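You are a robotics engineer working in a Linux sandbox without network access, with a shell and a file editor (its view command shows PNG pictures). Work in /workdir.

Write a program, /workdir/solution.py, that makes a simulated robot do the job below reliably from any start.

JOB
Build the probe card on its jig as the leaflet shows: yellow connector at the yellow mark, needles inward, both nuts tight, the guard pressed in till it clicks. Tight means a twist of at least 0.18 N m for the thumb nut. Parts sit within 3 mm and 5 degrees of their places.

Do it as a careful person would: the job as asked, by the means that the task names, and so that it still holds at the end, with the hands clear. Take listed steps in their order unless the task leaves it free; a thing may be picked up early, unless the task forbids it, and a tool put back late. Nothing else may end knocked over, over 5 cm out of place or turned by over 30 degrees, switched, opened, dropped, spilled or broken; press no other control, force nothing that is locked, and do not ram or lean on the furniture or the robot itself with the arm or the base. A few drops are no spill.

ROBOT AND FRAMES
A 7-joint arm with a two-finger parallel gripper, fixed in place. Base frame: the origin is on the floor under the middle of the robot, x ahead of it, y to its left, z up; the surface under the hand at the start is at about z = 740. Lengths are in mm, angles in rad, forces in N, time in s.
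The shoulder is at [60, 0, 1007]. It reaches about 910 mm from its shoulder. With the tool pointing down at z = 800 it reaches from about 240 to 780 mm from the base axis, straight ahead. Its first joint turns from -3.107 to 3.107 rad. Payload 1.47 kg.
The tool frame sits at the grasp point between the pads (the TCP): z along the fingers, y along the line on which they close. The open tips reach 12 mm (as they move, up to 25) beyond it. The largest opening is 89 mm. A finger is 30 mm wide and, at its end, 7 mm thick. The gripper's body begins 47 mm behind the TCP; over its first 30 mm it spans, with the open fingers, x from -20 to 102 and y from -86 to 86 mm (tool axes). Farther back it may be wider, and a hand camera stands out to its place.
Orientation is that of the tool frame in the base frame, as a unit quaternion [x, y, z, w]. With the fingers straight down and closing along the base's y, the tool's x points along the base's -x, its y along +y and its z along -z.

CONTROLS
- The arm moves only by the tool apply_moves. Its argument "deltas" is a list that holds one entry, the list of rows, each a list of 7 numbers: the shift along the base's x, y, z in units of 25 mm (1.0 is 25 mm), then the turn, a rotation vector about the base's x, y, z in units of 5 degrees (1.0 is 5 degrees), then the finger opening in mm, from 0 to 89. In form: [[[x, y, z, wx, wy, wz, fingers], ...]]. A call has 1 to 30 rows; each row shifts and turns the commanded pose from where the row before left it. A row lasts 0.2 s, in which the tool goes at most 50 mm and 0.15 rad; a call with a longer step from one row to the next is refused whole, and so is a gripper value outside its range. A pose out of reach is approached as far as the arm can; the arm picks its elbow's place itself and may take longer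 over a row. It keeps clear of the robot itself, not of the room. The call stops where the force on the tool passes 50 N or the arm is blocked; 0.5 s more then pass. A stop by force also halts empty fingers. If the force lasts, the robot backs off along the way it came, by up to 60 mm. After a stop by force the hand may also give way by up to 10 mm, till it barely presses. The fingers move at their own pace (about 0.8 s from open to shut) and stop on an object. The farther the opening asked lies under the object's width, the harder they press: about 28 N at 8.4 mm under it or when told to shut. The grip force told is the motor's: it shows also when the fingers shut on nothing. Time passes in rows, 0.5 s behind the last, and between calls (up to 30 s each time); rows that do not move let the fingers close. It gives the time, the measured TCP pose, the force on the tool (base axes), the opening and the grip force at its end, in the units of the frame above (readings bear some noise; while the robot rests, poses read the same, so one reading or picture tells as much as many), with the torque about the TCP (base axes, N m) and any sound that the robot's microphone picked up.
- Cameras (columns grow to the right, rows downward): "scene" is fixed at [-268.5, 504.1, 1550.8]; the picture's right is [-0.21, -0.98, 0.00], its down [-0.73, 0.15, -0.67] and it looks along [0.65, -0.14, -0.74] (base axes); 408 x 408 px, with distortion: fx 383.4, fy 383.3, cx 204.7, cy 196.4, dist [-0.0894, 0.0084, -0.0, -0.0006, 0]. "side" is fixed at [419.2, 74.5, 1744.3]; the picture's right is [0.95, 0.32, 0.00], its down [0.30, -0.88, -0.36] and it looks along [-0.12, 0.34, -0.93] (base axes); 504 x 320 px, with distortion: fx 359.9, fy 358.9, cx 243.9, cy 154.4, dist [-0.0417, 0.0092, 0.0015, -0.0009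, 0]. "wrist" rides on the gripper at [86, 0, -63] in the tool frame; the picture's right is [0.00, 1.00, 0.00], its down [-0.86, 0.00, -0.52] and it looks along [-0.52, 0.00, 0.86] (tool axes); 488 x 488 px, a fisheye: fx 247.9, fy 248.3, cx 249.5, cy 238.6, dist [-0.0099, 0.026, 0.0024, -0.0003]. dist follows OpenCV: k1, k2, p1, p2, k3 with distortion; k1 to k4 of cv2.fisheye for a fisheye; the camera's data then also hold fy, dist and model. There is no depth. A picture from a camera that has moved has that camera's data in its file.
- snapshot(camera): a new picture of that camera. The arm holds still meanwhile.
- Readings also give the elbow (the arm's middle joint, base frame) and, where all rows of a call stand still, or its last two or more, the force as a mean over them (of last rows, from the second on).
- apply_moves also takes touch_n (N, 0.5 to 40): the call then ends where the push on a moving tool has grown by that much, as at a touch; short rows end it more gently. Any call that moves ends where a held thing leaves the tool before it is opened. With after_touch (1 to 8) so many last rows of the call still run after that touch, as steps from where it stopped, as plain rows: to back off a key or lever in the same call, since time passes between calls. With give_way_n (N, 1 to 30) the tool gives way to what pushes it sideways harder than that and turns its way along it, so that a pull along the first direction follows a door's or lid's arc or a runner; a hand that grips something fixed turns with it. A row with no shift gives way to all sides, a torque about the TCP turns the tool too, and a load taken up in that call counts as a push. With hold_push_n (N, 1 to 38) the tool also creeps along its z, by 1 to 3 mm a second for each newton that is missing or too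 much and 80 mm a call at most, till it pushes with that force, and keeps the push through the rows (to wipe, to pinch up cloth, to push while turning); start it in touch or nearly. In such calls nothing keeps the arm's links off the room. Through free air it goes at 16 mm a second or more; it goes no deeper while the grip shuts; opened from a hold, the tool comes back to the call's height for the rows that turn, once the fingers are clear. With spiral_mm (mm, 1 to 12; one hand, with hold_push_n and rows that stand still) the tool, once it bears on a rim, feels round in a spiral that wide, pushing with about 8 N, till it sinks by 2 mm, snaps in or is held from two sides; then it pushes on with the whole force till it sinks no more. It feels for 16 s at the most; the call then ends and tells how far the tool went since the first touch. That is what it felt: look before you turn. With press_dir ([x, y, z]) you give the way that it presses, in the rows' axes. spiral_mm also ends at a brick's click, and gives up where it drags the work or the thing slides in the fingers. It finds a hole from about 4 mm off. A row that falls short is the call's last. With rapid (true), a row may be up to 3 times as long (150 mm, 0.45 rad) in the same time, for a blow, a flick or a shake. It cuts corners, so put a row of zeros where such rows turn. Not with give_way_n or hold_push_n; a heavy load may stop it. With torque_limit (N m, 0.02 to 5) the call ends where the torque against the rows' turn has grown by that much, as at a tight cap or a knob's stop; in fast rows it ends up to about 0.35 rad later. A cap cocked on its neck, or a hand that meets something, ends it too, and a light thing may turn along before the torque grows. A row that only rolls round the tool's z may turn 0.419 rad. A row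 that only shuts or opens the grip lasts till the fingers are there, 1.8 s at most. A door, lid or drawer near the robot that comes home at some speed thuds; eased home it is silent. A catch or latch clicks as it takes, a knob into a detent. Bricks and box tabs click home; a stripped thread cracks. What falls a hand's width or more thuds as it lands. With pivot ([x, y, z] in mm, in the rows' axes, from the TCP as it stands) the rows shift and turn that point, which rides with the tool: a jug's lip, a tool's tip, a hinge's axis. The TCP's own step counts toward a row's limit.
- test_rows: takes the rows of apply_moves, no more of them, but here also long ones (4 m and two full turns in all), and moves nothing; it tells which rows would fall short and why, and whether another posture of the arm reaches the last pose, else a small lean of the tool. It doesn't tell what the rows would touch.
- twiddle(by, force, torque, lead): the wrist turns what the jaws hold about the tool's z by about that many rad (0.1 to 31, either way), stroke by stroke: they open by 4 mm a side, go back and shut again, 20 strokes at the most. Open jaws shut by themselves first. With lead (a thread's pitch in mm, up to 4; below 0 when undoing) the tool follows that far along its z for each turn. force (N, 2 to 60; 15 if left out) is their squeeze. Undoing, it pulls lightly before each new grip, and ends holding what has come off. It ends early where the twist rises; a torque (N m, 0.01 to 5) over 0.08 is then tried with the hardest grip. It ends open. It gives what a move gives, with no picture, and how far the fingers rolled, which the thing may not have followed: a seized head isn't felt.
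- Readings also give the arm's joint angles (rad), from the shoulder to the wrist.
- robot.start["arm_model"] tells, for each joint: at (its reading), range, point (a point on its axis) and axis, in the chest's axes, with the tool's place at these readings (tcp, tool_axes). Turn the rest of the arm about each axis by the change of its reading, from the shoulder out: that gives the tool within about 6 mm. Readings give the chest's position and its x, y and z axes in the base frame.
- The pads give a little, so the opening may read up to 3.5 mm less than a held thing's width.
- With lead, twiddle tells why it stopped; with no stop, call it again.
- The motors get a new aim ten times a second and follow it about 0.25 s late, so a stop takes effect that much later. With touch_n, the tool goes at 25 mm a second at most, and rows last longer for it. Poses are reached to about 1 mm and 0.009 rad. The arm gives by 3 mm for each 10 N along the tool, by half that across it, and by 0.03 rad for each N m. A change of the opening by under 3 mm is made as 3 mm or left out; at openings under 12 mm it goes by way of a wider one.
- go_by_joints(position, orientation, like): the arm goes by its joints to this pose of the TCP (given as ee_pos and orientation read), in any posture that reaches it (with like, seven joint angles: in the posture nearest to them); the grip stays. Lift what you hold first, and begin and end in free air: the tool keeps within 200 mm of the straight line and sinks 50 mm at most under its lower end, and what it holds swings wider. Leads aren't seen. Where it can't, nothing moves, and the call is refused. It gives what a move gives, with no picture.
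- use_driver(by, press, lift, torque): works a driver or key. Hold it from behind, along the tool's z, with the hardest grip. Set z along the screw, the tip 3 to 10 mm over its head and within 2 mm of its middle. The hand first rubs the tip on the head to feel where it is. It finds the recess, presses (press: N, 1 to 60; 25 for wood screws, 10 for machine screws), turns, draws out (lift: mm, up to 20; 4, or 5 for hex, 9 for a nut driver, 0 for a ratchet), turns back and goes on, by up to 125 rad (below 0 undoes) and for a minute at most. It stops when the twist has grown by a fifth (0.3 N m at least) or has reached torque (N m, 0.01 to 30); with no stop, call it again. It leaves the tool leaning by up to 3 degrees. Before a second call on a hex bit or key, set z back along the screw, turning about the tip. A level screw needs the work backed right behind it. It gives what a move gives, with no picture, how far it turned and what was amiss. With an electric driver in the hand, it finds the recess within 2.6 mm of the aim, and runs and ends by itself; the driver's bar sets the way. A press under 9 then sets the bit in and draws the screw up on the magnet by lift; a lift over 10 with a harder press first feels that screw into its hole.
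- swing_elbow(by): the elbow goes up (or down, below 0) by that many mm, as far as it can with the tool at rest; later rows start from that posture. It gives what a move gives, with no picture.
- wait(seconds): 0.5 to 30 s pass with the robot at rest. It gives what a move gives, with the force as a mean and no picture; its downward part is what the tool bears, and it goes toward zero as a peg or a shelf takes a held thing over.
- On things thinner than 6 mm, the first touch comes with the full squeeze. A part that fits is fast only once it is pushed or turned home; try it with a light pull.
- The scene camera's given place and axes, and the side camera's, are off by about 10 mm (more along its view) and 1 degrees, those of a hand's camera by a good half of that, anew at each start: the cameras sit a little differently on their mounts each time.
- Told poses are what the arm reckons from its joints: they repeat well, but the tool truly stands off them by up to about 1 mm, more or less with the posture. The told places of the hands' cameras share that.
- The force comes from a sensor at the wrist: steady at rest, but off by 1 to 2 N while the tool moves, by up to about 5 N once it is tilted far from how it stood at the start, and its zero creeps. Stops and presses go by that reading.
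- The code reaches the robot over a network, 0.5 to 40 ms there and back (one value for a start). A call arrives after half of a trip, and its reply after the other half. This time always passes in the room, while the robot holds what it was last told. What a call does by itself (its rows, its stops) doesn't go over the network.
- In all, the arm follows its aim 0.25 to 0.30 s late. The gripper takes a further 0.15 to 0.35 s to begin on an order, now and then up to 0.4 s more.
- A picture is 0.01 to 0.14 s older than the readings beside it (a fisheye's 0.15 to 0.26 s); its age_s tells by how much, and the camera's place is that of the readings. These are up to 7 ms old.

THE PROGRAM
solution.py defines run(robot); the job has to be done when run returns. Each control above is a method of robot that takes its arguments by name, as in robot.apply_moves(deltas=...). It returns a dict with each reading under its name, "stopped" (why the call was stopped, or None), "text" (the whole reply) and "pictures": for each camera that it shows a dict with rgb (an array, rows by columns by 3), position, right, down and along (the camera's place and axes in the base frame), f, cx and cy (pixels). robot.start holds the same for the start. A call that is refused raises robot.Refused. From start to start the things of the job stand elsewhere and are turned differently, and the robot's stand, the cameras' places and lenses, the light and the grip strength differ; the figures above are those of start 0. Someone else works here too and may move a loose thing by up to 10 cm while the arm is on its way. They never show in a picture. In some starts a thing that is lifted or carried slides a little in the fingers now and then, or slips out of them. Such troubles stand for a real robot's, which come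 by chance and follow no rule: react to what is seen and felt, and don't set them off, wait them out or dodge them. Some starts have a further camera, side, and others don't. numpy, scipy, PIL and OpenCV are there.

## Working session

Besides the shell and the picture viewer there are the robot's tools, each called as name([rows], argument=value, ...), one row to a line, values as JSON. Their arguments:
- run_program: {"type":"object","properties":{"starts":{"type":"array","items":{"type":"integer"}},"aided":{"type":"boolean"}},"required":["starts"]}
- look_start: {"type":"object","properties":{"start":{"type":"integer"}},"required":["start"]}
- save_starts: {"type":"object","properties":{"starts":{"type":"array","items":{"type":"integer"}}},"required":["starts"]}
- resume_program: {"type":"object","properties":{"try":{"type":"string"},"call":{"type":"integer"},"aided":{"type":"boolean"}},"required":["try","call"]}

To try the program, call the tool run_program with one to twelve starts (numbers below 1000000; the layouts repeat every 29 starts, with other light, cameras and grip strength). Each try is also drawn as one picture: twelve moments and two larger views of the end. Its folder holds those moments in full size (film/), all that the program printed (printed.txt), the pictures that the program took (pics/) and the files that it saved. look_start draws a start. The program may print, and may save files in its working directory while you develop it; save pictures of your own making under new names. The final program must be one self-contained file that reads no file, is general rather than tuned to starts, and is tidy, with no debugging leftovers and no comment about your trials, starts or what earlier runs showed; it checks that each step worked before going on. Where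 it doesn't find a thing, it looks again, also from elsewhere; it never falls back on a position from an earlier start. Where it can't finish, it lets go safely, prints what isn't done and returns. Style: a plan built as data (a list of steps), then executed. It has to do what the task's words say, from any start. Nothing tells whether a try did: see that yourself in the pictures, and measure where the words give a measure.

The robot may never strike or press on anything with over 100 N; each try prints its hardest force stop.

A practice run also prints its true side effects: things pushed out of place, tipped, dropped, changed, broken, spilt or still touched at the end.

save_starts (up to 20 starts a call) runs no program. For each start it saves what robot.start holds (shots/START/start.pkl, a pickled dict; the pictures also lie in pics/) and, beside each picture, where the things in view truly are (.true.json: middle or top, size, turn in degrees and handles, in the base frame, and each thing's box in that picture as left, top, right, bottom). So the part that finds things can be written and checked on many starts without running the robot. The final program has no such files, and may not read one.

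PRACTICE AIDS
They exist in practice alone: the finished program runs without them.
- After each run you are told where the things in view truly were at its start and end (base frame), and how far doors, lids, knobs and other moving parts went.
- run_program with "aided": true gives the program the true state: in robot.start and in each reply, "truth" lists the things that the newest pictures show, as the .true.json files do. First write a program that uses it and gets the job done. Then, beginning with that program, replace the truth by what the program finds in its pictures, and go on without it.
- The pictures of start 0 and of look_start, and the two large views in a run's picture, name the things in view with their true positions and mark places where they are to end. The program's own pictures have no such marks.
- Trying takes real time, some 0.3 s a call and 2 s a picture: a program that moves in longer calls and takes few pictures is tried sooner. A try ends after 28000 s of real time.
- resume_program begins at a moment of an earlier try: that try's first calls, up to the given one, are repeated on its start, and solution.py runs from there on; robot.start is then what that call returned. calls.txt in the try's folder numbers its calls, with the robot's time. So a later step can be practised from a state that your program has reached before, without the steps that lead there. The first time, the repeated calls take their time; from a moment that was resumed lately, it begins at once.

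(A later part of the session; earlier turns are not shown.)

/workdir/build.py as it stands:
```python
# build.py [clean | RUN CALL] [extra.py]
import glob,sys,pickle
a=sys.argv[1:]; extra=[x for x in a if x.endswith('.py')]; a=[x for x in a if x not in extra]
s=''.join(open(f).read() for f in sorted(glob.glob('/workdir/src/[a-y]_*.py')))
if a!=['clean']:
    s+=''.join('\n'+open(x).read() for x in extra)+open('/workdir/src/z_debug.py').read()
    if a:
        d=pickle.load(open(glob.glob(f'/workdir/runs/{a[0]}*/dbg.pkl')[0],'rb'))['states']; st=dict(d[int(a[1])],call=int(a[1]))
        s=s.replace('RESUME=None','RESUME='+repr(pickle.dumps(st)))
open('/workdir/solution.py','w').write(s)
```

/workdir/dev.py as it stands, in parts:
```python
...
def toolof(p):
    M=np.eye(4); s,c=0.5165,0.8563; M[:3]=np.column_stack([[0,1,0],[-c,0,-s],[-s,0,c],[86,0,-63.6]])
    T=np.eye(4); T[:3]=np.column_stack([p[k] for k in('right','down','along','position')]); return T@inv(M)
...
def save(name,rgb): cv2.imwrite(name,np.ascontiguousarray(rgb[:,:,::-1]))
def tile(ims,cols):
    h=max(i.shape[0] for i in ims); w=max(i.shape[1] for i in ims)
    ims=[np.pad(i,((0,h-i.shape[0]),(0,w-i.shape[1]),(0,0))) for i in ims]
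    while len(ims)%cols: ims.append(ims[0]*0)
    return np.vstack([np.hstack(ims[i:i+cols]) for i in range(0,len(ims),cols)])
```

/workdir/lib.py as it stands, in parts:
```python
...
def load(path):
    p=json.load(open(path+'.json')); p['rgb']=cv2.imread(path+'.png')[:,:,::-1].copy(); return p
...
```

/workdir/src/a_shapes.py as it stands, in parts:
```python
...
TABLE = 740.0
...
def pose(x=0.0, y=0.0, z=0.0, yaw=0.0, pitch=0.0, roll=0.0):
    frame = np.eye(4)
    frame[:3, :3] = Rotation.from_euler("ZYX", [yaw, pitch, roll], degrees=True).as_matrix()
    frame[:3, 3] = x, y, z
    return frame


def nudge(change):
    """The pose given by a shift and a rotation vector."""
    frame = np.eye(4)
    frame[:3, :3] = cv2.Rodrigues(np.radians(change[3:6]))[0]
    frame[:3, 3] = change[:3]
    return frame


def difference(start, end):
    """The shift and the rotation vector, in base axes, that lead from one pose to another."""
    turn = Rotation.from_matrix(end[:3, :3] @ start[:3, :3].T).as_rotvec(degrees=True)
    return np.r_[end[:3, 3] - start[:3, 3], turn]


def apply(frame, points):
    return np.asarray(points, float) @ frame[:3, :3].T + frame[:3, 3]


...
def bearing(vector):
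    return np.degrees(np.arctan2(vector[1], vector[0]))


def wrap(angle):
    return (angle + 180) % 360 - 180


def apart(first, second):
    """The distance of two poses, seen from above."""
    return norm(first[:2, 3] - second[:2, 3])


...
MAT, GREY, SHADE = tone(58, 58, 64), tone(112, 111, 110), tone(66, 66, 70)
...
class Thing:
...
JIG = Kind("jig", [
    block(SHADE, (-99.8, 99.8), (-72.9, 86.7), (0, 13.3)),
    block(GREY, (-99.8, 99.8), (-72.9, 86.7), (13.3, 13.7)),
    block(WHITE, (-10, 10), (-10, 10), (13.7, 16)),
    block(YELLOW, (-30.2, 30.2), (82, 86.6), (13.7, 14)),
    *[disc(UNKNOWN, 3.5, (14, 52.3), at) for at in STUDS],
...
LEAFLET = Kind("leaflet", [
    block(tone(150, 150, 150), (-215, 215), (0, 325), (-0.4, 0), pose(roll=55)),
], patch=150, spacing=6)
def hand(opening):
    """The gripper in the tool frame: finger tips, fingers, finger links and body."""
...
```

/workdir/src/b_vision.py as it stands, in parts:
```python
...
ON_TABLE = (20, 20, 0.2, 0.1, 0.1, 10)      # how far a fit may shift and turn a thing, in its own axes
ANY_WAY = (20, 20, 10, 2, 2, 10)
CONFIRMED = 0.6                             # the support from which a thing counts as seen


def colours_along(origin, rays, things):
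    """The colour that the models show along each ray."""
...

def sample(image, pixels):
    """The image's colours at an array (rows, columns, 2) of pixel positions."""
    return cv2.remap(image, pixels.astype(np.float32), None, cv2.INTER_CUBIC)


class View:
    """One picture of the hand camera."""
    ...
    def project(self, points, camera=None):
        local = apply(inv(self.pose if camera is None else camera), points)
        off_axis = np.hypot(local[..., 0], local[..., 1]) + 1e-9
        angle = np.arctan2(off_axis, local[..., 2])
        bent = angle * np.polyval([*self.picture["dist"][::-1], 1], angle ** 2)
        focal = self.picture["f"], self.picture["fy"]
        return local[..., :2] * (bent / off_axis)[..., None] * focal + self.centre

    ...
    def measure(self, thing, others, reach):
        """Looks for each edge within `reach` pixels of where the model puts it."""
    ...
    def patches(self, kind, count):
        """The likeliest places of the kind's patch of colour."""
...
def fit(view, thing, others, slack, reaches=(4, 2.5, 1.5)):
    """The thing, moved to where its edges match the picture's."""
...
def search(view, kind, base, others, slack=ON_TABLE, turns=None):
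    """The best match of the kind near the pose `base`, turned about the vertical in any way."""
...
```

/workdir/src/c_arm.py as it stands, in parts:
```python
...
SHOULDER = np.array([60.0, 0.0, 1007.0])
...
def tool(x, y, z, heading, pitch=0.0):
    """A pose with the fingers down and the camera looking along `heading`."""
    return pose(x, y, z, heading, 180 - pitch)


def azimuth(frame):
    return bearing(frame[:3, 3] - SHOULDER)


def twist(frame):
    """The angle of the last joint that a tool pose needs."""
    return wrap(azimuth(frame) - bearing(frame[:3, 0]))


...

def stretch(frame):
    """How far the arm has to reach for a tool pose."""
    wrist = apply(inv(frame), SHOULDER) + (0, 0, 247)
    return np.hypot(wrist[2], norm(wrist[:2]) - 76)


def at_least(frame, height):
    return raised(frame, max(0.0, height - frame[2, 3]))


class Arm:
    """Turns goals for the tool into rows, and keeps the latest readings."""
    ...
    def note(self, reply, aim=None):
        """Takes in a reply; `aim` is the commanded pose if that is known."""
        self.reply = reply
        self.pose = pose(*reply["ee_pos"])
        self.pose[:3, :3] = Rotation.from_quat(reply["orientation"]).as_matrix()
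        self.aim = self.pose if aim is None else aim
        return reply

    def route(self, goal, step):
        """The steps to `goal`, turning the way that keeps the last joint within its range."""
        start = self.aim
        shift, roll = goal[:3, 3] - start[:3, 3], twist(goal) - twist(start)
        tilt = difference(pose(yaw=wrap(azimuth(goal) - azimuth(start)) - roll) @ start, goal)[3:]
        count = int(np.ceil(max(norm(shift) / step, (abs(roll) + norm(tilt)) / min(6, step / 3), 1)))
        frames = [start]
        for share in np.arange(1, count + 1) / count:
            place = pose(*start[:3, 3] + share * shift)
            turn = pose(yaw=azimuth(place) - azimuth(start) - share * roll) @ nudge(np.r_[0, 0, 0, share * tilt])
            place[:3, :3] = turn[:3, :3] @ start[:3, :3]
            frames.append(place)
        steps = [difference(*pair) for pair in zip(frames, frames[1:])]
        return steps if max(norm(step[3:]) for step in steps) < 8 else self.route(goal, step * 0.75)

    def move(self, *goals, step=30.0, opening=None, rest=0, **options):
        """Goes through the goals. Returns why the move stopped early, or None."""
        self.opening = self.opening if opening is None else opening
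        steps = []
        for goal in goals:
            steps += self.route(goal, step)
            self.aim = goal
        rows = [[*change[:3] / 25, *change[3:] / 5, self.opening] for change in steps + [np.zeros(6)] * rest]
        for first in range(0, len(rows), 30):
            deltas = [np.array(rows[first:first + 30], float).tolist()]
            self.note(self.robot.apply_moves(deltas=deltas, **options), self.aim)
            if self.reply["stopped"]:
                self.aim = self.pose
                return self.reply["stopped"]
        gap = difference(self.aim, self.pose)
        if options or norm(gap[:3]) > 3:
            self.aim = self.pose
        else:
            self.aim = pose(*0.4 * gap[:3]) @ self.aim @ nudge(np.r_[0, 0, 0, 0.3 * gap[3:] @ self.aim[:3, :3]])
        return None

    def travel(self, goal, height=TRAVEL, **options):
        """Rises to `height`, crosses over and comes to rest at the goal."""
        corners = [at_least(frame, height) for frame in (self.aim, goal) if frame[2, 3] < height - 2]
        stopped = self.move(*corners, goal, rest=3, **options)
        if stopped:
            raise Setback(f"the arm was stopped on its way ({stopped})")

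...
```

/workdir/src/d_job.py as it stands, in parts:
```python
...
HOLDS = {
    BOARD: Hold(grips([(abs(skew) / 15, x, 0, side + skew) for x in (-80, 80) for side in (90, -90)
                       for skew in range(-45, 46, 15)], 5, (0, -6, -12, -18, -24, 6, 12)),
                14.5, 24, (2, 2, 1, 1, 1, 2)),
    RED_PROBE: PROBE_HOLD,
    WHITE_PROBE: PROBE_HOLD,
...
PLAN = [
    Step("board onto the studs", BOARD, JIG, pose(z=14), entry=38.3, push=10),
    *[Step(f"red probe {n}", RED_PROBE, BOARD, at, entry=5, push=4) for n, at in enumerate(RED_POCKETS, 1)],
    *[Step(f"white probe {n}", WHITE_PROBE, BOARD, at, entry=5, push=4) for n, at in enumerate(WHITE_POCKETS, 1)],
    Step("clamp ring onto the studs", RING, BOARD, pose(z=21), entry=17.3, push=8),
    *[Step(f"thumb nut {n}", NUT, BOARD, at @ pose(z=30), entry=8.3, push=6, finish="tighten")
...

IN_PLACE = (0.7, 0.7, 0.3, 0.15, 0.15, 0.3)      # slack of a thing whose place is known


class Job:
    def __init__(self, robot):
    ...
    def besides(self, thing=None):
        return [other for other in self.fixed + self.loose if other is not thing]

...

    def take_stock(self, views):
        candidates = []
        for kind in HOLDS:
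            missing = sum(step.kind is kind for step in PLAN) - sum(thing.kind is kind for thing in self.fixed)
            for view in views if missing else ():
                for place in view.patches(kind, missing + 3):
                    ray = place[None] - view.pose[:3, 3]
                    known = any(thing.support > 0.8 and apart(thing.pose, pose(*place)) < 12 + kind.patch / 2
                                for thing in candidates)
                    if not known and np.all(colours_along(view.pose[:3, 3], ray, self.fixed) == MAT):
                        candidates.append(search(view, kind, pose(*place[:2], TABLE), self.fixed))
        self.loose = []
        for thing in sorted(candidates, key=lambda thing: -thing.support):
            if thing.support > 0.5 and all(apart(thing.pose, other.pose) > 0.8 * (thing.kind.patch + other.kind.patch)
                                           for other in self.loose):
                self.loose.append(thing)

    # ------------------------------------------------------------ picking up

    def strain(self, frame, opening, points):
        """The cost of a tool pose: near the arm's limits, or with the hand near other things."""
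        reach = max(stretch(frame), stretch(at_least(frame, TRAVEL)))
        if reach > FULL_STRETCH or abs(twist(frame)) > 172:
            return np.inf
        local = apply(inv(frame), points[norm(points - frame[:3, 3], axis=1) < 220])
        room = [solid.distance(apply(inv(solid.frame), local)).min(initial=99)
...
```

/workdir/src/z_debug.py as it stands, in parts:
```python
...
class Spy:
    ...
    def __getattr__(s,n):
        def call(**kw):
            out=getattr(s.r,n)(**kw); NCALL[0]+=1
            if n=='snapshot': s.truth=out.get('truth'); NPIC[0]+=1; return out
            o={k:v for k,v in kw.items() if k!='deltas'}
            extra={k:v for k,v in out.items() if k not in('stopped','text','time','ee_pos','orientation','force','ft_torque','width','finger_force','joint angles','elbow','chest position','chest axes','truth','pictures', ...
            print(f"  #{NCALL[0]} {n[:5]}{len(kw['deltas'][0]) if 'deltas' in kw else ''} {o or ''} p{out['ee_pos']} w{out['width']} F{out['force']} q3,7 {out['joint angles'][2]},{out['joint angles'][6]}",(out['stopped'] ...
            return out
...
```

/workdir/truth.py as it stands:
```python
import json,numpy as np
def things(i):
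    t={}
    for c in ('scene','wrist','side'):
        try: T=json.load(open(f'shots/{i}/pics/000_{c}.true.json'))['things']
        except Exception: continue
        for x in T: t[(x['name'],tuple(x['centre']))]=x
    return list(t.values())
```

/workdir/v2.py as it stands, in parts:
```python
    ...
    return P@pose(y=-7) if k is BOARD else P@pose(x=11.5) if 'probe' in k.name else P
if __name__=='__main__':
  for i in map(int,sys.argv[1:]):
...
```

```bash
cd /workdir; cut -c1-200 runs/009_start0/printed.txt | head -48; cat > ov.py <<'EOF'
# ov.py RUN scale box(or -) pic...   overlays of logged fits
from dev import *
KINDS={k.name:k for k in (JIG,LEAFLET,*HOLDS)}
def loadrun(r): return pickle.load(open(glob.glob(f'/workdir/runs/{r}*/dbg.pkl')[0],'rb'))
def viewof(d,n,e=None):
    p=dict(d['pics'][n]); p['rgb']=cv2.imdecode(p['jpg'],1); es=[x for x in d['log'] if x['n']==n]
    if es: v=View(p,np.eye(4),[Thing(hand(es[0]['width']),es[0]['tool'])]); v.pose=es[0]['cam']
    else: v=View(p,list(d['states'].values())[0]['mount'],[Thing(hand(20),toolof(p))])
    return v,es
if __name__=='__main__':
    d=loadrun(sys.argv[1]); sc=int(sys.argv[2]); box=None if sys.argv[3]=='-' else list(map(int,sys.argv[3].split(','))); ims=[]
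    for n in sys.argv[4:]:
        raw=n.endswith('r'); n=int(n.rstrip('r')); v,es=viewof(d,n); last={e['kind']:e for e in es}
        things=[Thing(KINDS[k],e['after']) for k,e in last.items()]; oth=[Thing(KINDS[k],p) for k,p in (es[-1]['others'] if es else []) if not any(k==t.kind.name and apart(p,t.pose)<8 for t in things)]
        cover=v.cover; v2=v
        im=cv2.resize(v.picture['rgb'],None,fx=sc,fy=sc,interpolation=cv2.INTER_CUBIC)
        for t in ([] if raw else things):
            pts,_,_,_,found=v.measure(t,[o for o in things+oth if o is not t],1.5)
            for u,f in zip(v.project(apply(t.pose,pts)),found): cv2.circle(im,tuple(np.int32(((u+.5)*sc-.5)*16)),12 if sc<3 else 20,(0,255,255) if f else (255,0,255),-1,cv2.LINE_AA,4)
        if box: im=im[box[1]*sc:box[3]*sc,box[0]*sc:box[2]*sc]
        im=np.ascontiguousarray(im[::-1,::-1]); cv2.putText(im,str(n),(4,16),0,.6,(255,255,0),2); ims.append(im)
    save('/workdir/tmp/a.png',tile(ims,min(len(ims),max(1,1960//ims[0].shape[1]))))
EOF
python3 ov.py 009 1 - 3 5 7 9 13 15 17 26
```

```text
  find_jig 2.5s [401.9  455.89 740.   -44.9    0.     0.  ]
  #1 go_by {'position': [359.5485792120413, 413.38928053531185, 960.0], 'orientation': [0.7608155958182026, -0.6489681264590685, -4.658651920800741e-17, -3.9737836940837654e-17], 'like': [0.9437397341
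  #2 apply4  p[360.2, 413.5, 959.8] w20.0 F[0.1, -0.1, 0.0] q3,7 -0.024,2.354  
    search pic3 jig sup 0.99 at [402.96 459.99 735.89 -44.89  -0.44  -0.01] d [-2.15  3.65 -4.11  0.02 -0.44 -0.01]
  #4 apply8  p[416.9, 432.1, 850.2] w20.0 F[0.0, 0.0, 0.1] q3,7 -0.044,2.342  
    search pic5 jig sup 0.90 at [401.72 460.82 740.36 -44.98  -0.25  -0.25] d [-0.7  -0.22  0.36 -0.14 -0.25 -0.25]
  #6 apply19  p[412.1, 438.8, 890.4] w20.0 F[0.2, -0.1, -0.2] q3,7 0.209,0.848  
    search pic7 jig sup 0.97 at [396.37 460.26 739.5  -44.86   0.19   0.13] d [-1.31 -5.83 -0.5   0.03  0.19  0.13]
  #8 apply19  p[366.0, 459.5, 850.2] w20.0 F[0.5, 0.1, -0.1] q3,7 0.487,-0.609  
    search pic9 jig sup 0.96 at [401.01 459.56 739.86 -44.75  -0.16   0.05] d [ 0.21  0.43 -0.14  0.   -0.17  0.05]
  #10 apply19  p[372.4, 473.9, 890.3] w20.0 F[0.1, -0.2, 0.1] q3,7 0.749,-2.096  
    search pic11 jig sup 0.95 at [401.05 459.23 740.53 -44.76   0.11  -0.13] d [ 0.42  0.03  0.53  0.06  0.11 -0.13]
  mount [ 0.86 -0.5  -3.9   0.23  0.18 -0.41] jig [400.86 459.39 740.   -45.06  -0.    -0.  ]
  find_leaflet 0.5s ('leaflet', np.float64(0.94), array([-14.71, 191.42,  -0.  ,   5.53,  -0.01,   0.21]))
  #12 apply29  p[499.7, 260.8, 918.7] w20.0 F[0.1, 0.2, 0.2] q3,7 0.257,0.389  
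  #14 apply11  p[351.3, 409.0, 919.7] w20.0 F[0.3, 0.0, 0.0] q3,7 0.457,0.415  
  #16 apply11  p[203.5, 558.1, 919.5] w20.0 F[0.3, 0.0, 0.0] q3,7 0.581,0.522  
  take_stock 17.6s 
      guard 0.95 [287.87 359.09 740.     2.47]
      red probe 0.94 [193.48 461.37 740.    34.93]
      thumb nut 0.94 [323.53 274.04 740.     4.75]
      white probe 0.92 [428.48 240.63 740.     7.33]
      red probe 0.89 [195.28 401.02 740.    47.83]
      white probe 0.89 [ 403.97  300.77  739.99 -151.89]
      thumb nut 0.88 [237.17 436.97 740.    -0.03]
      red probe 0.88 [109.29 561.42 740.    41.22]
      clamp ring 0.86 [600.84 313.89 739.96  10.94]
      white probe 0.85 [420.62 151.58 740.   130.5 ]
      board 0.83 [248.   625.45 739.89  53.82]
      white probe 0.83 [511.32 183.31 739.99 -10.69]
      red probe 0.82 [161.75 519.07 739.99  32.16]
      white probe 0.78 [297.85 563.9  740.    24.97]
      thumb nut 0.61 [173.   663.99 740.     0.  ]
      white probe 0.60 [125.26 744.47 740.   131.23]
      thumb nut 0.56 [190.58 573.04 740.    12.9 ]
      white probe 0.51 [217.67 564.2  740.   -36.57]
      red probe 0.51 [228.82 550.42 740.   -34.53]
== board onto the studs after call 17 t=38.6
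  choose_grip 0.3s (np.float64(1.8), array([ 80.  ,  -7.73,  33.41,  90.  , -18.  , 180.  ]), 0)
  #18 apply23  p[271.3, 644.4, 860.1] w24.0 F[0.1, 0.2, 0.0] q3,7 0.541,-0.714  {'out of reach, approached as far as the arm can': 'row 14 (row 14: the arm is stretched; short by 10.0 mm and 0.087 rad
    search pic19 board sup 0.94 at [247.25 624.93 740.12  53.96   0.13  -0.01] d [-0.86  0.3   0.23  0.14  0.1  -0.  ]
  #20 apply9  p[286.9, 665.6, 825.0] w24.0 F[0.1, 0.4, -0.1] q3,7 0.611,-1.065  {'out of reach, approached as far as the arm can': 'row 6 (row 6: the arm is stretched; short by 10.0 mm and 0.07 rad)'}
  #21 apply16 {'touch_n': 5} p[301.3, 684.9, 774.5] w24.0 F[0.7, -0.1, -0.2] q3,7 0.635,-1.312  
  #22 apply2  p[302.2, 684.8, 774.5] w15.1 F[0.0, 0.3, -0.2] q3,7 0.635,-1.314  
  #23 apply21  p[266.9, 438.1, 842.7] w15.1 F[0.1, 0.0, -1.6] q3,7 0.719,-1.084  
  #24 apply16  p[267.1, 438.6, 842.8] w15.1 F[0.0, 0.0, -1.9] q3,7 0.538,0.11  
  #25 apply15  p[451.9, 395.3, 832.4] w14.0 F[1.1, 0.1, 1.0] q3,7 0.257,0.346  
    fit pic26 jig sup 0.00 at [400.86 459.39 740.   -45.06  -0.    -0.  ] d [0. 0. 0. 0. 0. 0.]
```

View /workdir/tmp/a.png

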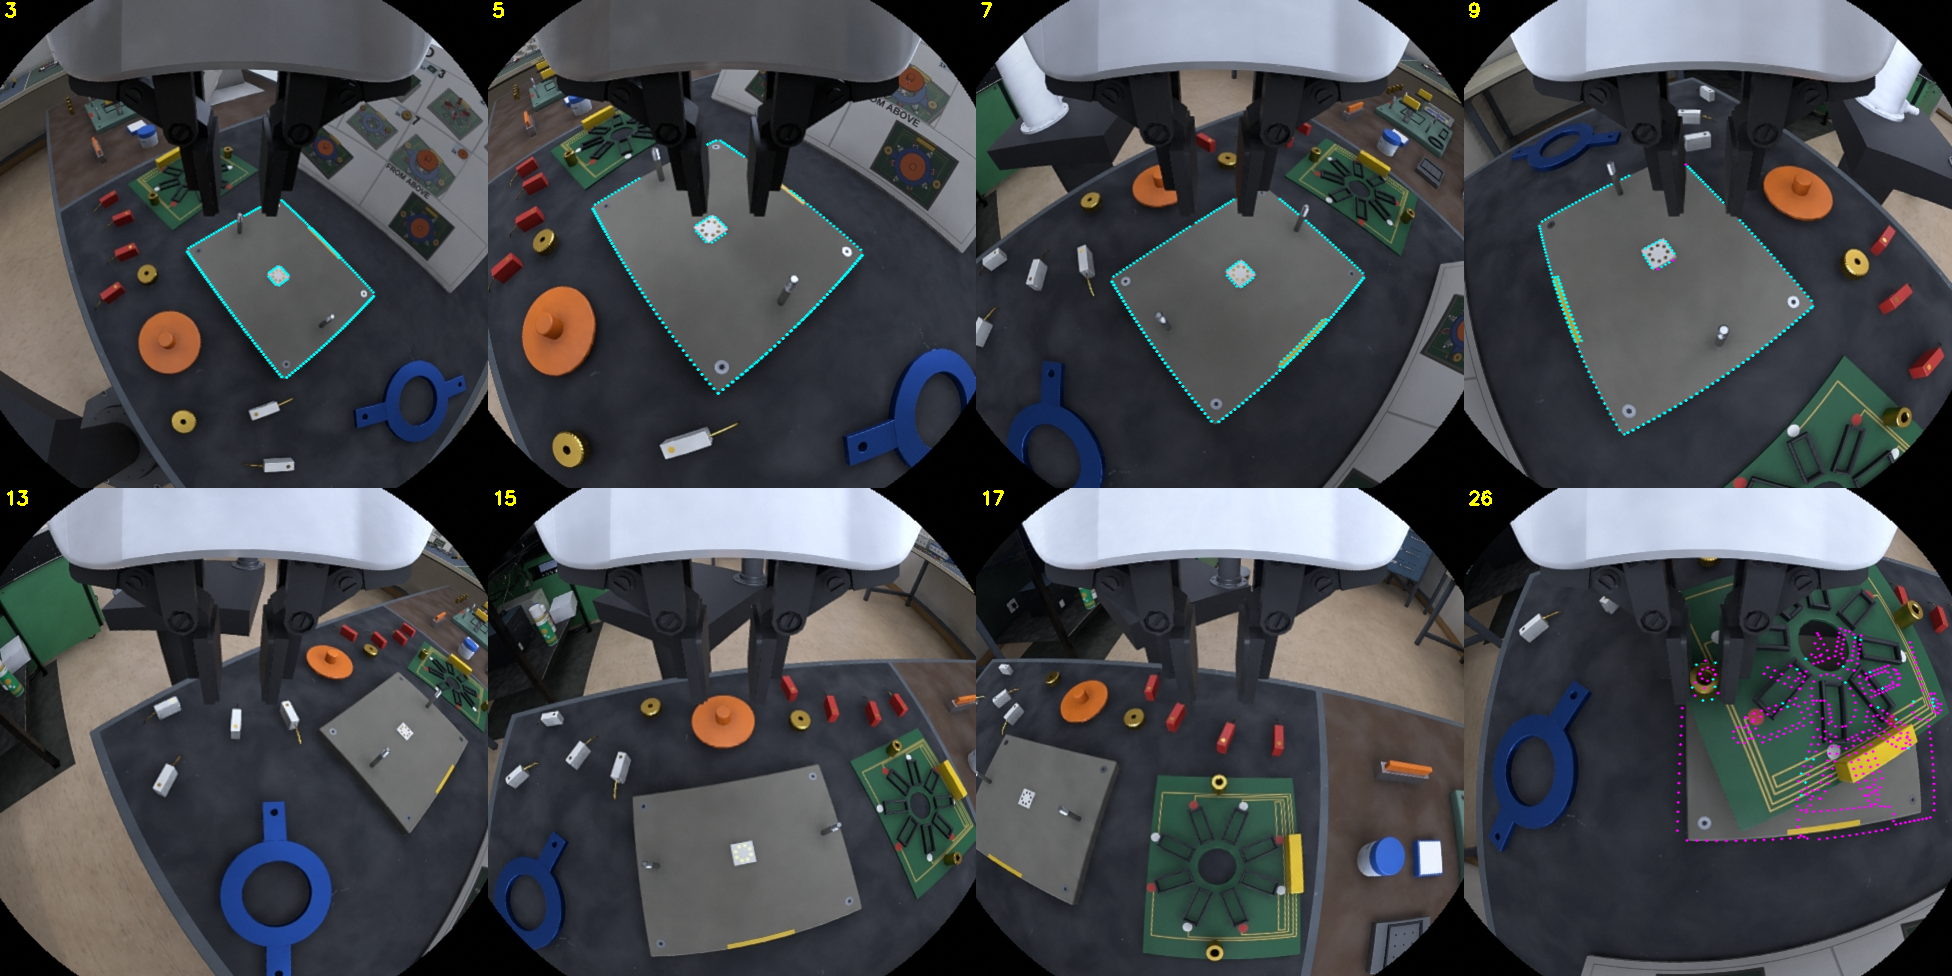

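```bash
cd /workdir; head -30 runs/009_start0/calls.txt | cut -c1-250; cat > t2.py <<'EOF'

def run(robot):
    arm=Arm(robot); print(robot.start['joint angles'],robot.start['ee_pos'])
    B=pose(248,625.45,740,53.82); grip=pose(80,-7.73,33.41,90,-18,180); goal=at_least(B@grip,825)
    st=arm.route(goal,30); rows=[[*c[:3]/25,*c[3:]/5,24] for c in st]
    print(np.round(rows,2)); print(stretch(goal),twist(goal),twist(arm.pose))
    print(robot.test_rows(deltas=[np.array(rows).tolist()])['text'])
    r=robot.swing_elbow(by=200); print(r['text'])
    print(robot.test_rows(deltas=[np.array(rows).tolist()])['text'])
    for row in rows:
        r=robot.apply_moves(deltas=[[list(map(float,row))]]); arm.note(r); print(r['ee_pos'],r['joint angles'],round(stretch(arm.pose)),[v for k,v in r.items() if 'reach' in k])
EOF
cat src/a_shapes.py src/b_vision.py src/c_arm.py t2.py > solution.py
```

```text
1 8.6 s go_by_joints
2 10.4 s apply_moves
3 10.5 s snapshot
4 12.7 s apply_moves
5 12.7 s snapshot
6 17.2 s apply_moves
7 17.2 s snapshot
8 21.6 s apply_moves
9 21.6 s snapshot
10 26.1 s apply_moves
11 26.1 s snapshot
12 33.0 s apply_moves
13 33.0 s snapshot
14 35.8 s apply_moves
15 35.8 s snapshot
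16 38.6 s apply_moves
17 38.6 s snapshot
18 60.2 s apply_moves
19 60.2 s snapshot
20 63.0 s apply_moves
21 66.8 s apply_moves
22 68.3 s apply_moves
23 73.1 s apply_moves
24 76.8 s apply_moves
25 80.4 s apply_moves
26 80.4 s snapshot
```

resume_program(try="009_start0", call=16)

```text
start 0: the program ran to its end; ended at 56 s after 22 calls; force stops 0; side effects: none; picture: runs/010_start0/film.png
truly, at the start (base frame, mm): probe board middle [244.0, 630.0, 751.0], turned 54.0 degrees; red probe middle [186.0, 457.0, 749.0], turned 35.0 degrees; white probe middle [416.0, 307.0, 749.0], turned -152.0 degrees; red probe middle [191.0, 393.0, 749.0], turned 49.0 degrees; white probe middle [430.0, 145.0, 749.0], turned 131.0 degrees; red probe middle [154.0, 513.0, 749.0], turned 33.0 degrees; white probe middle [419.0, 240.0, 749.0], turned 8.0 degrees; red probe middle [110.0, 547.0, 749.0], turned 48.0 degrees; white probe middle [502.0, 185.0, 749.0], turned -11.0 degrees; clamp ring middle [603.0, 313.0, 744.0], turned -169.0 degrees; thumb nut middle [239.0, 436.0, 747.0], turned 79.0 degrees; thumb nut middle [326.0, 275.0, 747.0], turned 169.0 degrees; needle guard middle [290.0, 359.0, 753.0], turned 116.0 degrees
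truly, at the end (base frame, mm): probe board middle [244.0, 630.0, 751.0], turned 54.0 degrees; red probe middle [186.0, 457.0, 749.0], turned 35.0 degrees; white probe middle [416.0, 307.0, 749.0], turned -152.0 degrees; red probe middle [191.0, 393.0, 749.0], turned 49.0 degrees; white probe middle [430.0, 145.0, 749.0], turned 131.0 degrees; red probe middle [154.0, 513.0, 749.0], turned 33.0 degrees; white probe middle [419.0, 240.0, 749.0], turned 8.0 degrees; red probe middle [110.0, 547.0, 749.0], turned 48.0 degrees; white probe middle [502.0, 185.0, 749.0], turned -11.0 degrees; clamp ring middle [603.0, 313.0, 744.0], turned -169.0 degrees; thumb nut middle [239.0, 436.0, 747.0], turned 79.0 degrees; thumb nut middle [326.0, 275.0, 747.0], turned 169.0 degrees; needle guard middle [290.0, 359.0, 753.0], turned 116.0 degrees; paste pot middle [120.0, 728.0, 758.0], turned -45.0 degrees; vacuum nest middle [155.0, 827.0, 746.0], turned -45.0 degrees; blank substrate middle [60.0, 788.0, 745.0], turned -45.0 degrees
here)
time: 39.7
ee_pos: [203.4, 557.9, 919.3]
orientation: [0.885, 0.466, -0.002, -0.001]
force: [0.3, 0.1, 0.0]
ft_torque: [-0.02, 0.05, 0.0]
width: 20.0
finger_force: 0.1
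joint angles: [1.075, 0.41, 0.29, 1.658, -0.122, 1.094, 0.428]
elbow: [124.1, 149.8, 1256.1]
out of reach, approached as far as the arm can: row 1
chest position: [0.1, -0.0, 1007.0]
chest axes: [[1.0, 0.0, 0.0], [0.0, 1.0, 0.0], [0.0, 0.0, 1.0]]
would fall short: row 14, 15, 16, 17, 18, 19 (row 14: the arm is stretched; short by 9.0 mm and 0.07 rad; no clear posture reaches the last pose from here)
[208.6, 564.7, 914.8] [1.059, 0.436, 0.302, 1.635, -0.126, 1.084, 0.344] 530 []
[213.8, 571.5, 909.4] [1.038, 0.468, 0.316, 1.613, -0.122, 1.073, 0.246] 533 []
[218.7, 578.7, 905.2] [1.025, 0.506, 0.328, 1.567, -0.124, 1.086, 0.161] 542 []
[224.1, 584.9, 900.1] [1.007, 0.543, 0.344, 1.529, -0.122, 1.094, 0.07] 549 []
[229.4, 591.8, 895.3] [0.99, 0.586, 0.36, 1.48, -0.12, 1.112, -0.023] 557 []
[234.4, 599.1, 889.9] [0.983, 0.634, 0.372, 1.422, -0.129, 1.133, -0.108] 566 []
[239.8, 604.9, 884.9] [0.972, 0.677, 0.386, 1.37, -0.138, 1.154, -0.197] 574 []
[245.3, 611.9, 880.3] [0.969, 0.737, 0.398, 1.288, -0.141, 1.201, -0.281] 586 []
[250.3, 618.1, 874.8] [0.965, 0.792, 0.41, 1.213, -0.152, 1.237, -0.372] 596 []
[254.9, 625.0, 869.2] [0.979, 0.86, 0.415, 1.108, -0.169, 1.297, -0.452] 609 []
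[260.5, 631.4, 864.7] [0.991, 0.937, 0.424, 0.984, -0.182, 1.367, -0.541] 621 []
[266.2, 638.7, 860.4] [1.023, 1.028, 0.424, 0.827, -0.201, 1.449, -0.63] 634 []
[270.6, 645.5, 854.2] [1.086, 1.189, 0.415, 0.532, -0.216, 1.597, -0.737] 648 []
[271.2, 645.9, 853.5] [1.129, 1.281, 0.41, 0.347, -0.227, 1.682, -0.761] 648 ['row 1 (row 1: the arm is stretched; short by 9.0 mm and 0.07 rad)']
[271.4, 645.8, 853.8] [1.129, 1.281, 0.41, 0.349, -0.227, 1.682, -0.761] 649 ['row 1 (row 1: the arm is stretched; short by 10.0 mm and 0.07 rad)']
[270.9, 645.1, 852.6] [1.133, 1.292, 0.41, 0.33, -0.23, 1.693, -0.77] 649 ['row 1 (row 1: the arm is stretched; short by 10.0 mm and 0.07 rad)']
[271.2, 644.9, 852.7] [1.129, 1.285, 0.41, 0.344, -0.23, 1.688, -0.777] 649 ['row 1 (row 1: the arm is stretched; short by 10.0 mm and 0.07 rad)']
[271.5, 644.7, 852.8] [1.129, 1.283, 0.41, 0.347, -0.23, 1.686, -0.778] 649 ['row 1 (row 1: the arm is stretched; short by 10.0 mm and 0.07 rad)']
[271.4, 644.0, 851.6] [1.133, 1.293, 0.412, 0.328, -0.232, 1.696, -0.789] 648 ['row 1 (row 1: the arm is stretched; short by 10.0 mm and 0.07 rad)']
```

```bash
cd /workdir; head -24 runs/010_start0/printed.txt | cut -c1-200; grep -n -i "elbow" runs/010_start0/printed.txt | cut -c1-250
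```

```text
[0.838, 0.457, 0.581, 1.653, -0.269, 1.115, 0.522] [203.4, 558.0, 919.5]
[[ 2.1e-01  2.7e-01 -2.0e-01  1.1e-01  1.6e-01  9.2e-01  2.4e+01]
 [ 2.1e-01  2.7e-01 -2.0e-01  1.0e-01  1.7e-01  9.2e-01  2.4e+01]
 [ 2.1e-01  2.7e-01 -2.0e-01  8.0e-02  1.7e-01  9.2e-01  2.4e+01]
 [ 2.1e-01  2.7e-01 -2.0e-01  7.0e-02  1.8e-01  9.2e-01  2.4e+01]
 [ 2.1e-01  2.7e-01 -2.0e-01  5.0e-02  1.8e-01  9.2e-01  2.4e+01]
 [ 2.1e-01  2.7e-01 -2.0e-01  4.0e-02  1.9e-01  9.2e-01  2.4e+01]
 [ 2.1e-01  2.7e-01 -2.0e-01  2.0e-02  1.9e-01  9.3e-01  2.4e+01]
 [ 2.1e-01  2.7e-01 -2.0e-01  1.0e-02  1.9e-01  9.3e-01  2.4e+01]
 [ 2.1e-01  2.7e-01 -2.0e-01 -1.0e-02  1.9e-01  9.3e-01  2.4e+01]
 [ 2.1e-01  2.7e-01 -2.0e-01 -2.0e-02  1.9e-01  9.3e-01  2.4e+01]
 [ 2.1e-01  2.7e-01 -2.0e-01 -4.0e-02  1.9e-01  9.3e-01  2.4e+01]
 [ 2.1e-01  2.7e-01 -2.0e-01 -5.0e-02  1.8e-01  9.3e-01  2.4e+01]
 [ 2.1e-01  2.7e-01 -2.0e-01 -7.0e-02  1.8e-01  9.3e-01  2.4e+01]
 [ 2.1e-01  2.7e-01 -2.0e-01 -8.0e-02  1.7e-01  9.3e-01  2.4e+01]
 [ 2.1e-01  2.7e-01 -2.0e-01 -1.0e-01  1.6e-01  9.4e-01  2.4e+01]
 [ 2.1e-01  2.7e-01 -2.0e-01 -1.1e-01  1.6e-01  9.4e-01  2.4e+01]
 [ 2.1e-01  2.7e-01 -2.0e-01 -1.2e-01  1.5e-01  9.4e-01  2.4e+01]
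 [ 2.1e-01  2.7e-01 -2.0e-01 -1.3e-01  1.4e-01  9.4e-01  2.4e+01]
 [ 2.1e-01  2.7e-01 -2.0e-01 -1.4e-01  1.3e-01  9.4e-01  2.4e+01]]
634.4776689296841 -73.22570381068763 20.048785827656502
would fall short: row 14, 15, 16, 17, 18, 19 (row 14: the arm is stretched; short by 9.0 mm and 0.07 rad; no clear posture reaches the last pose from here)
time: 39.7
ee_pos: [203.4, 557.9, 919.3]
31:elbow: [124.1, 149.8, 1256.1]
```

```bash
cd /workdir; cat > ed.py <<'EOF'
def sub(f,old,new):
    f='/workdir/src/'+f; s=open(f).read(); assert s.count(old)==1,(s.count(old),old); open(f,'w').write(s.replace(old,new))
def between(f,a,b,new):
    f='/workdir/src/'+f; s=open(f).read(); assert s.count(a)==1,(s.count(a),a); i=s.index(a); j=s.index(b,i+1) if b else len(s); open(f,'w').write(s[:i]+new+s[j:])
EOF
python3 - <<'EOF'
from ed import *
between('c_arm.py','def twist(frame):','def stretch','''def lean(frame):
    """The change that tilts an upright tool to the direction of this one."""
    axis = np.cross((0, 0, -1), frame[:3, 2])
    return np.r_[0, 0, 0, np.degrees(axis) / np.sinc(np.arcsin(norm(axis)) / np.pi)]


def twist(frame):
    """About the angle of the last joint that a tool pose needs."""
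    return wrap(azimuth(frame) - bearing((nudge(-lean(frame)) @ frame)[:, 0]))


def twisted(place, angle, tilt=np.zeros(6)):
    """The tool pose at `place` with this twist and lean."""
    return pose(*place) @ nudge(tilt) @ tool(0, 0, 0, bearing(place - SHOULDER) - angle - 180)


''')
between('c_arm.py','    def route(self','    def move(','''    def route(self, goal, step):
        """The steps to `goal`, turning the way that keeps the last joint within its range."""
        ends = [np.r_[frame[:3, 3], twist(frame), lean(frame)] for frame in (self.aim, goal)]
        count = 1
        while True:
            frames = [twisted(way[:3], way[3], way[4:]) for way in np.linspace(*ends, count + 1)]
            steps = np.array([difference(*pair) for pair in zip(frames, frames[1:])])
            excess = max(norm(steps[:, :3], axis=1).max() / step, norm(steps[:, 3:], axis=1).max() / min(8, step / 3))
            if excess <= 1:
                return list(steps)
            count = int(np.ceil(count * excess))

''')
between('c_arm.py','        gap = difference(self.aim, self.pose)','    def travel','''        gap = difference(self.aim, self.pose)
        if options or norm(gap[:3]) > 3:
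            self.aim = self.pose
        else:
            self.aim = pose(*0.4 * gap[:3]) @ self.aim @ nudge(np.r_[0, 0, 0, 0.3 * gap[3:] @ self.aim[:3, :3]])
        return "it fell short" if norm(gap[:3]) > 6 and not options else None

''')
between('d_job.py','    def take_stock','    # ------------------------------------------------------------ picking up','''    def take_stock(self, views):
        """Lists the loose parts, the large ones first; each has to show in two of the views."""
        self.loose = []
        for kind in sorted(HOLDS, key=lambda kind: -kind.patch):
            missing = sum(step.kind is kind for step in PLAN) - sum(thing.kind is kind for thing in self.fixed)
            known, found = self.besides(), []
            for view in views:
                for place in view.patches(kind, missing + 3) if missing else ():
                    good = [thing for thing in found if thing.support > 0.75]
                    if len(good) >= missing or hidden(place, view.pose[:3, 3], known + good):
                        continue
                    thing = search(view, kind, pose(*place[:2], TABLE), known)
                    if thing.support > 0.5 and not hidden(thing.pose[:3, 3], thing.pose[:3, 3] + (0, 0, 300), known):
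                        supports = [fit(other, thing, known, ROUGHLY, (2.5, 1.5)).support for other in views]
                        found.append(Thing(kind, thing.pose, np.mean(sorted(supports)[-2:])))
            chosen = []
            for thing in sorted(found, key=lambda thing: -thing.support):
                if thing.support > 0.5 and all(apart(thing.pose, other.pose) > 1.5 * kind.patch for other in chosen):
                    chosen.append(thing)
            self.loose += chosen[:missing]

''')
sub('d_job.py','''IN_PLACE = (0.7, 0.7, 0.3, 0.15, 0.15, 0.3)      # slack of a thing whose place is known


''','')
sub('b_vision.py','''ANY_WAY = (20, 20, 10, 2, 2, 10)
''','''ANY_WAY = (20, 20, 10, 2, 2, 10)
ROUGHLY = (1.5, 1.5, 0.2, 0.1, 0.1, 1)
IN_PLACE = (0.7, 0.7, 0.3, 0.15, 0.15, 0.3)
''')
sub('b_vision.py','''def sample(image''','''def hidden(place, origin, things):
    """Whether the line of sight from `origin` through `place` meets one of the things."""
    return np.any(colours_along(origin, (place - origin)[None], things) != MAT)


def sample(image''')
sub('z_debug.py',"o={k:v for k,v in kw.items() if k!='deltas'}","o={k:v for k,v in kw.items() if k not in('deltas','position','orientation','like')}")
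EOF
python3 build.py; python3 -c "import solution"
```

```text
(no output)
```

run_program(starts=[0], aided=true)

```text
start 0: the program ran to its end; ended at 283 s after 166 calls; force stops 0; side effects: probe nut is still touched; picture: runs/011_start0/film.png
truly, at the start (base frame, mm): probe board middle [244.0, 630.0, 751.0], turned 54.0 degrees; red probe middle [186.0, 457.0, 749.0], turned 35.0 degrees; white probe middle [416.0, 307.0, 749.0], turned -152.0 degrees; red probe middle [191.0, 393.0, 749.0], turned 49.0 degrees; white probe middle [430.0, 145.0, 749.0], turned 131.0 degrees; red probe middle [154.0, 513.0, 749.0], turned 33.0 degrees; white probe middle [419.0, 240.0, 749.0], turned 8.0 degrees; red probe middle [110.0, 547.0, 749.0], turned 48.0 degrees; white probe middle [502.0, 185.0, 749.0], turned -11.0 degrees; clamp ring middle [603.0, 313.0, 744.0], turned -169.0 degrees; thumb nut middle [239.0, 436.0, 747.0], turned 79.0 degrees; thumb nut middle [326.0, 275.0, 747.0], turned 169.0 degrees; needle guard middle [290.0, 359.0, 753.0], turned 116.0 degrees
truly, at the end (base frame, mm): probe board middle [408.0, 465.0, 765.0], turned -45.0 degrees; red probe middle [415.0, 489.0, 766.0], turned 67.0 degrees; white probe middle [391.0, 489.0, 766.0], turned 112.0 degrees; red probe middle [433.0, 447.0, 766.0], turned -23.0 degrees; white probe middle [374.0, 448.0, 766.0], turned -158.0 degrees; red probe middle [391.0, 430.0, 766.0], turned -113.0 degrees; white probe middle [433.0, 472.0, 766.0], turned 22.0 degrees; red probe middle [374.0, 472.0, 766.0], turned 157.0 degrees; white probe middle [415.0, 431.0, 766.0], turned -68.0 degrees; clamp ring middle [403.0, 460.0, 780.0], turned -45.0 degrees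; thumb nut middle [460.0, 403.0, 797.0], turned 63.0 degrees; thumb nut middle [326.0, 275.0, 747.0], turned 169.0 degrees; needle guard middle [290.0, 359.0, 753.0], turned 116.0 degrees; probe card leaflet middle [588.0, 676.0, 873.0], turned -39.0 degrees
  
  #146 apply2  p[610.0, 273.9, 766.3] w23.2 F[-0.3, 0.3, 0.9] q3,7 0.281,0.403  
  #147 apply21  p[378.7, 325.2, 834.6] w23.2 F[0.3, 0.3, -1.7] q3,7 0.497,0.353  
  #148 apply20  p[379.1, 325.2, 834.7] w23.2 F[0.1, 0.2, -1.5] q3,7 0.745,-1.279  
  #149 apply14  p[429.7, 488.7, 823.4] w23.2 F[0.0, 0.3, -1.5] q3,7 0.616,-1.15  
    fit pic150 board sup 0.85 at [401.2  459.63 754.12 -45.52  -0.11  -0.01] d [-0.09  0.71 -0.1  -0.33 -0.05  0.01]
    fit pic150 clamp ring sup 0.78 at [400.65 459.2  796.54 133.8    0.93  -0.11] d [-0.39  0.69 -0.57 -1.26  0.8  -0.08]
  #151 apply1  p[429.9, 490.1, 821.8] w23.2 F[0.1, 0.3, -1.7] q3,7 0.621,-1.169  
  #152 apply11 {'touch_n': 8} p[430.2, 490.2, 803.2] w23.2 F[-0.6, -1.5, 5.2] q3,7 0.611,-1.171  
  #153 apply2  p[430.2, 490.2, 803.1] w23.2 F[-0.8, -1.7, 5.2] q3,7 0.611,-1.171  
  #154 apply2  p[430.2, 490.1, 802.7] w35.9 F[0.1, 0.2, 0.0] q3,7 0.607,-1.168  
  #155 apply7  p[429.9, 489.4, 871.6] w35.9 F[0.1, 0.3, 0.0] q3,7 0.656,-1.204  
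    fit pic156 clamp ring sup 0.78 at [401.35 460.19 774.9  134.69   0.08   0.02] d [ 0.36 -1.2  -0.32 -0.12  0.03  0.  ]
== thumb nut 1 after call 156 t=266.2
  choose_grip 0.6s (np.float64(0.0), array([  0. ,   0. ,  29.5,  60. ,   0. , 180. ]), 30)
  choose_grip 0.7s (np.float64(0.0), array([  0. ,   0. ,  29.5,  45. ,   0. , 180. ]), 60)
  #157 apply14  p[237.0, 437.1, 825.2] w38.9 F[0.2, 0.2, -0.1] q3,7 0.564,0.297  
    search pic158 thumb nut sup 0.84 at [238.04 435.4  740.     3.58   0.01  -0.  ] d [ 0.15 -1.44 -0.    3.6   0.   -0.  ]
  #159 apply2  p[238.8, 434.6, 787.7] w38.9 F[0.2, 0.1, 0.0] q3,7 0.518,0.356  
  #160 apply4 {'touch_n': 5} p[237.5, 436.0, 769.9] w38.9 F[0.1, 0.2, 0.0] q3,7 0.496,0.382  
  #161 apply2  p[237.6, 435.9, 769.8] w25.7 F[0.1, 0.1, 0.1] q3,7 0.494,0.382  
  #162 apply21  p[457.1, 402.8, 827.2] w25.7 F[0.0, 0.3, -0.3] q3,7 0.37,0.171  
    fit pic163 board sup 0.80 at [401.46 459.94 754.04 -45.36  -0.07  -0.11] d [-0.14  1.11 -0.18 -0.17 -0.02 -0.08]
    fit pic163 thumb nut sup 0.41 at [458.04 402.38 797.38 -15.35  -0.18  -0.02] d [ 0.47  0.35 -0.02 -0.    0.01 -0.  ]
  #164 apply1  p[457.6, 403.8, 825.0] w25.7 F[0.1, 0.1, -0.3] q3,7 0.368,0.173  
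  #165 apply7 {'touch_n': 6} p[457.6, 403.9, 818.9] w25.7 F[0.1, 0.1, 0.3] q3,7 0.365,0.176 stopped in row 5: the force on the tool changed by as much as was asked; the commanded pos 
  #166 apply2  p[457.6, 403.9, 818.9] w25.1 F[0.2, 0.1, 0.3] q3,7 0.365,0.176  
exit
END calls 166 pics 42 real 338s
```

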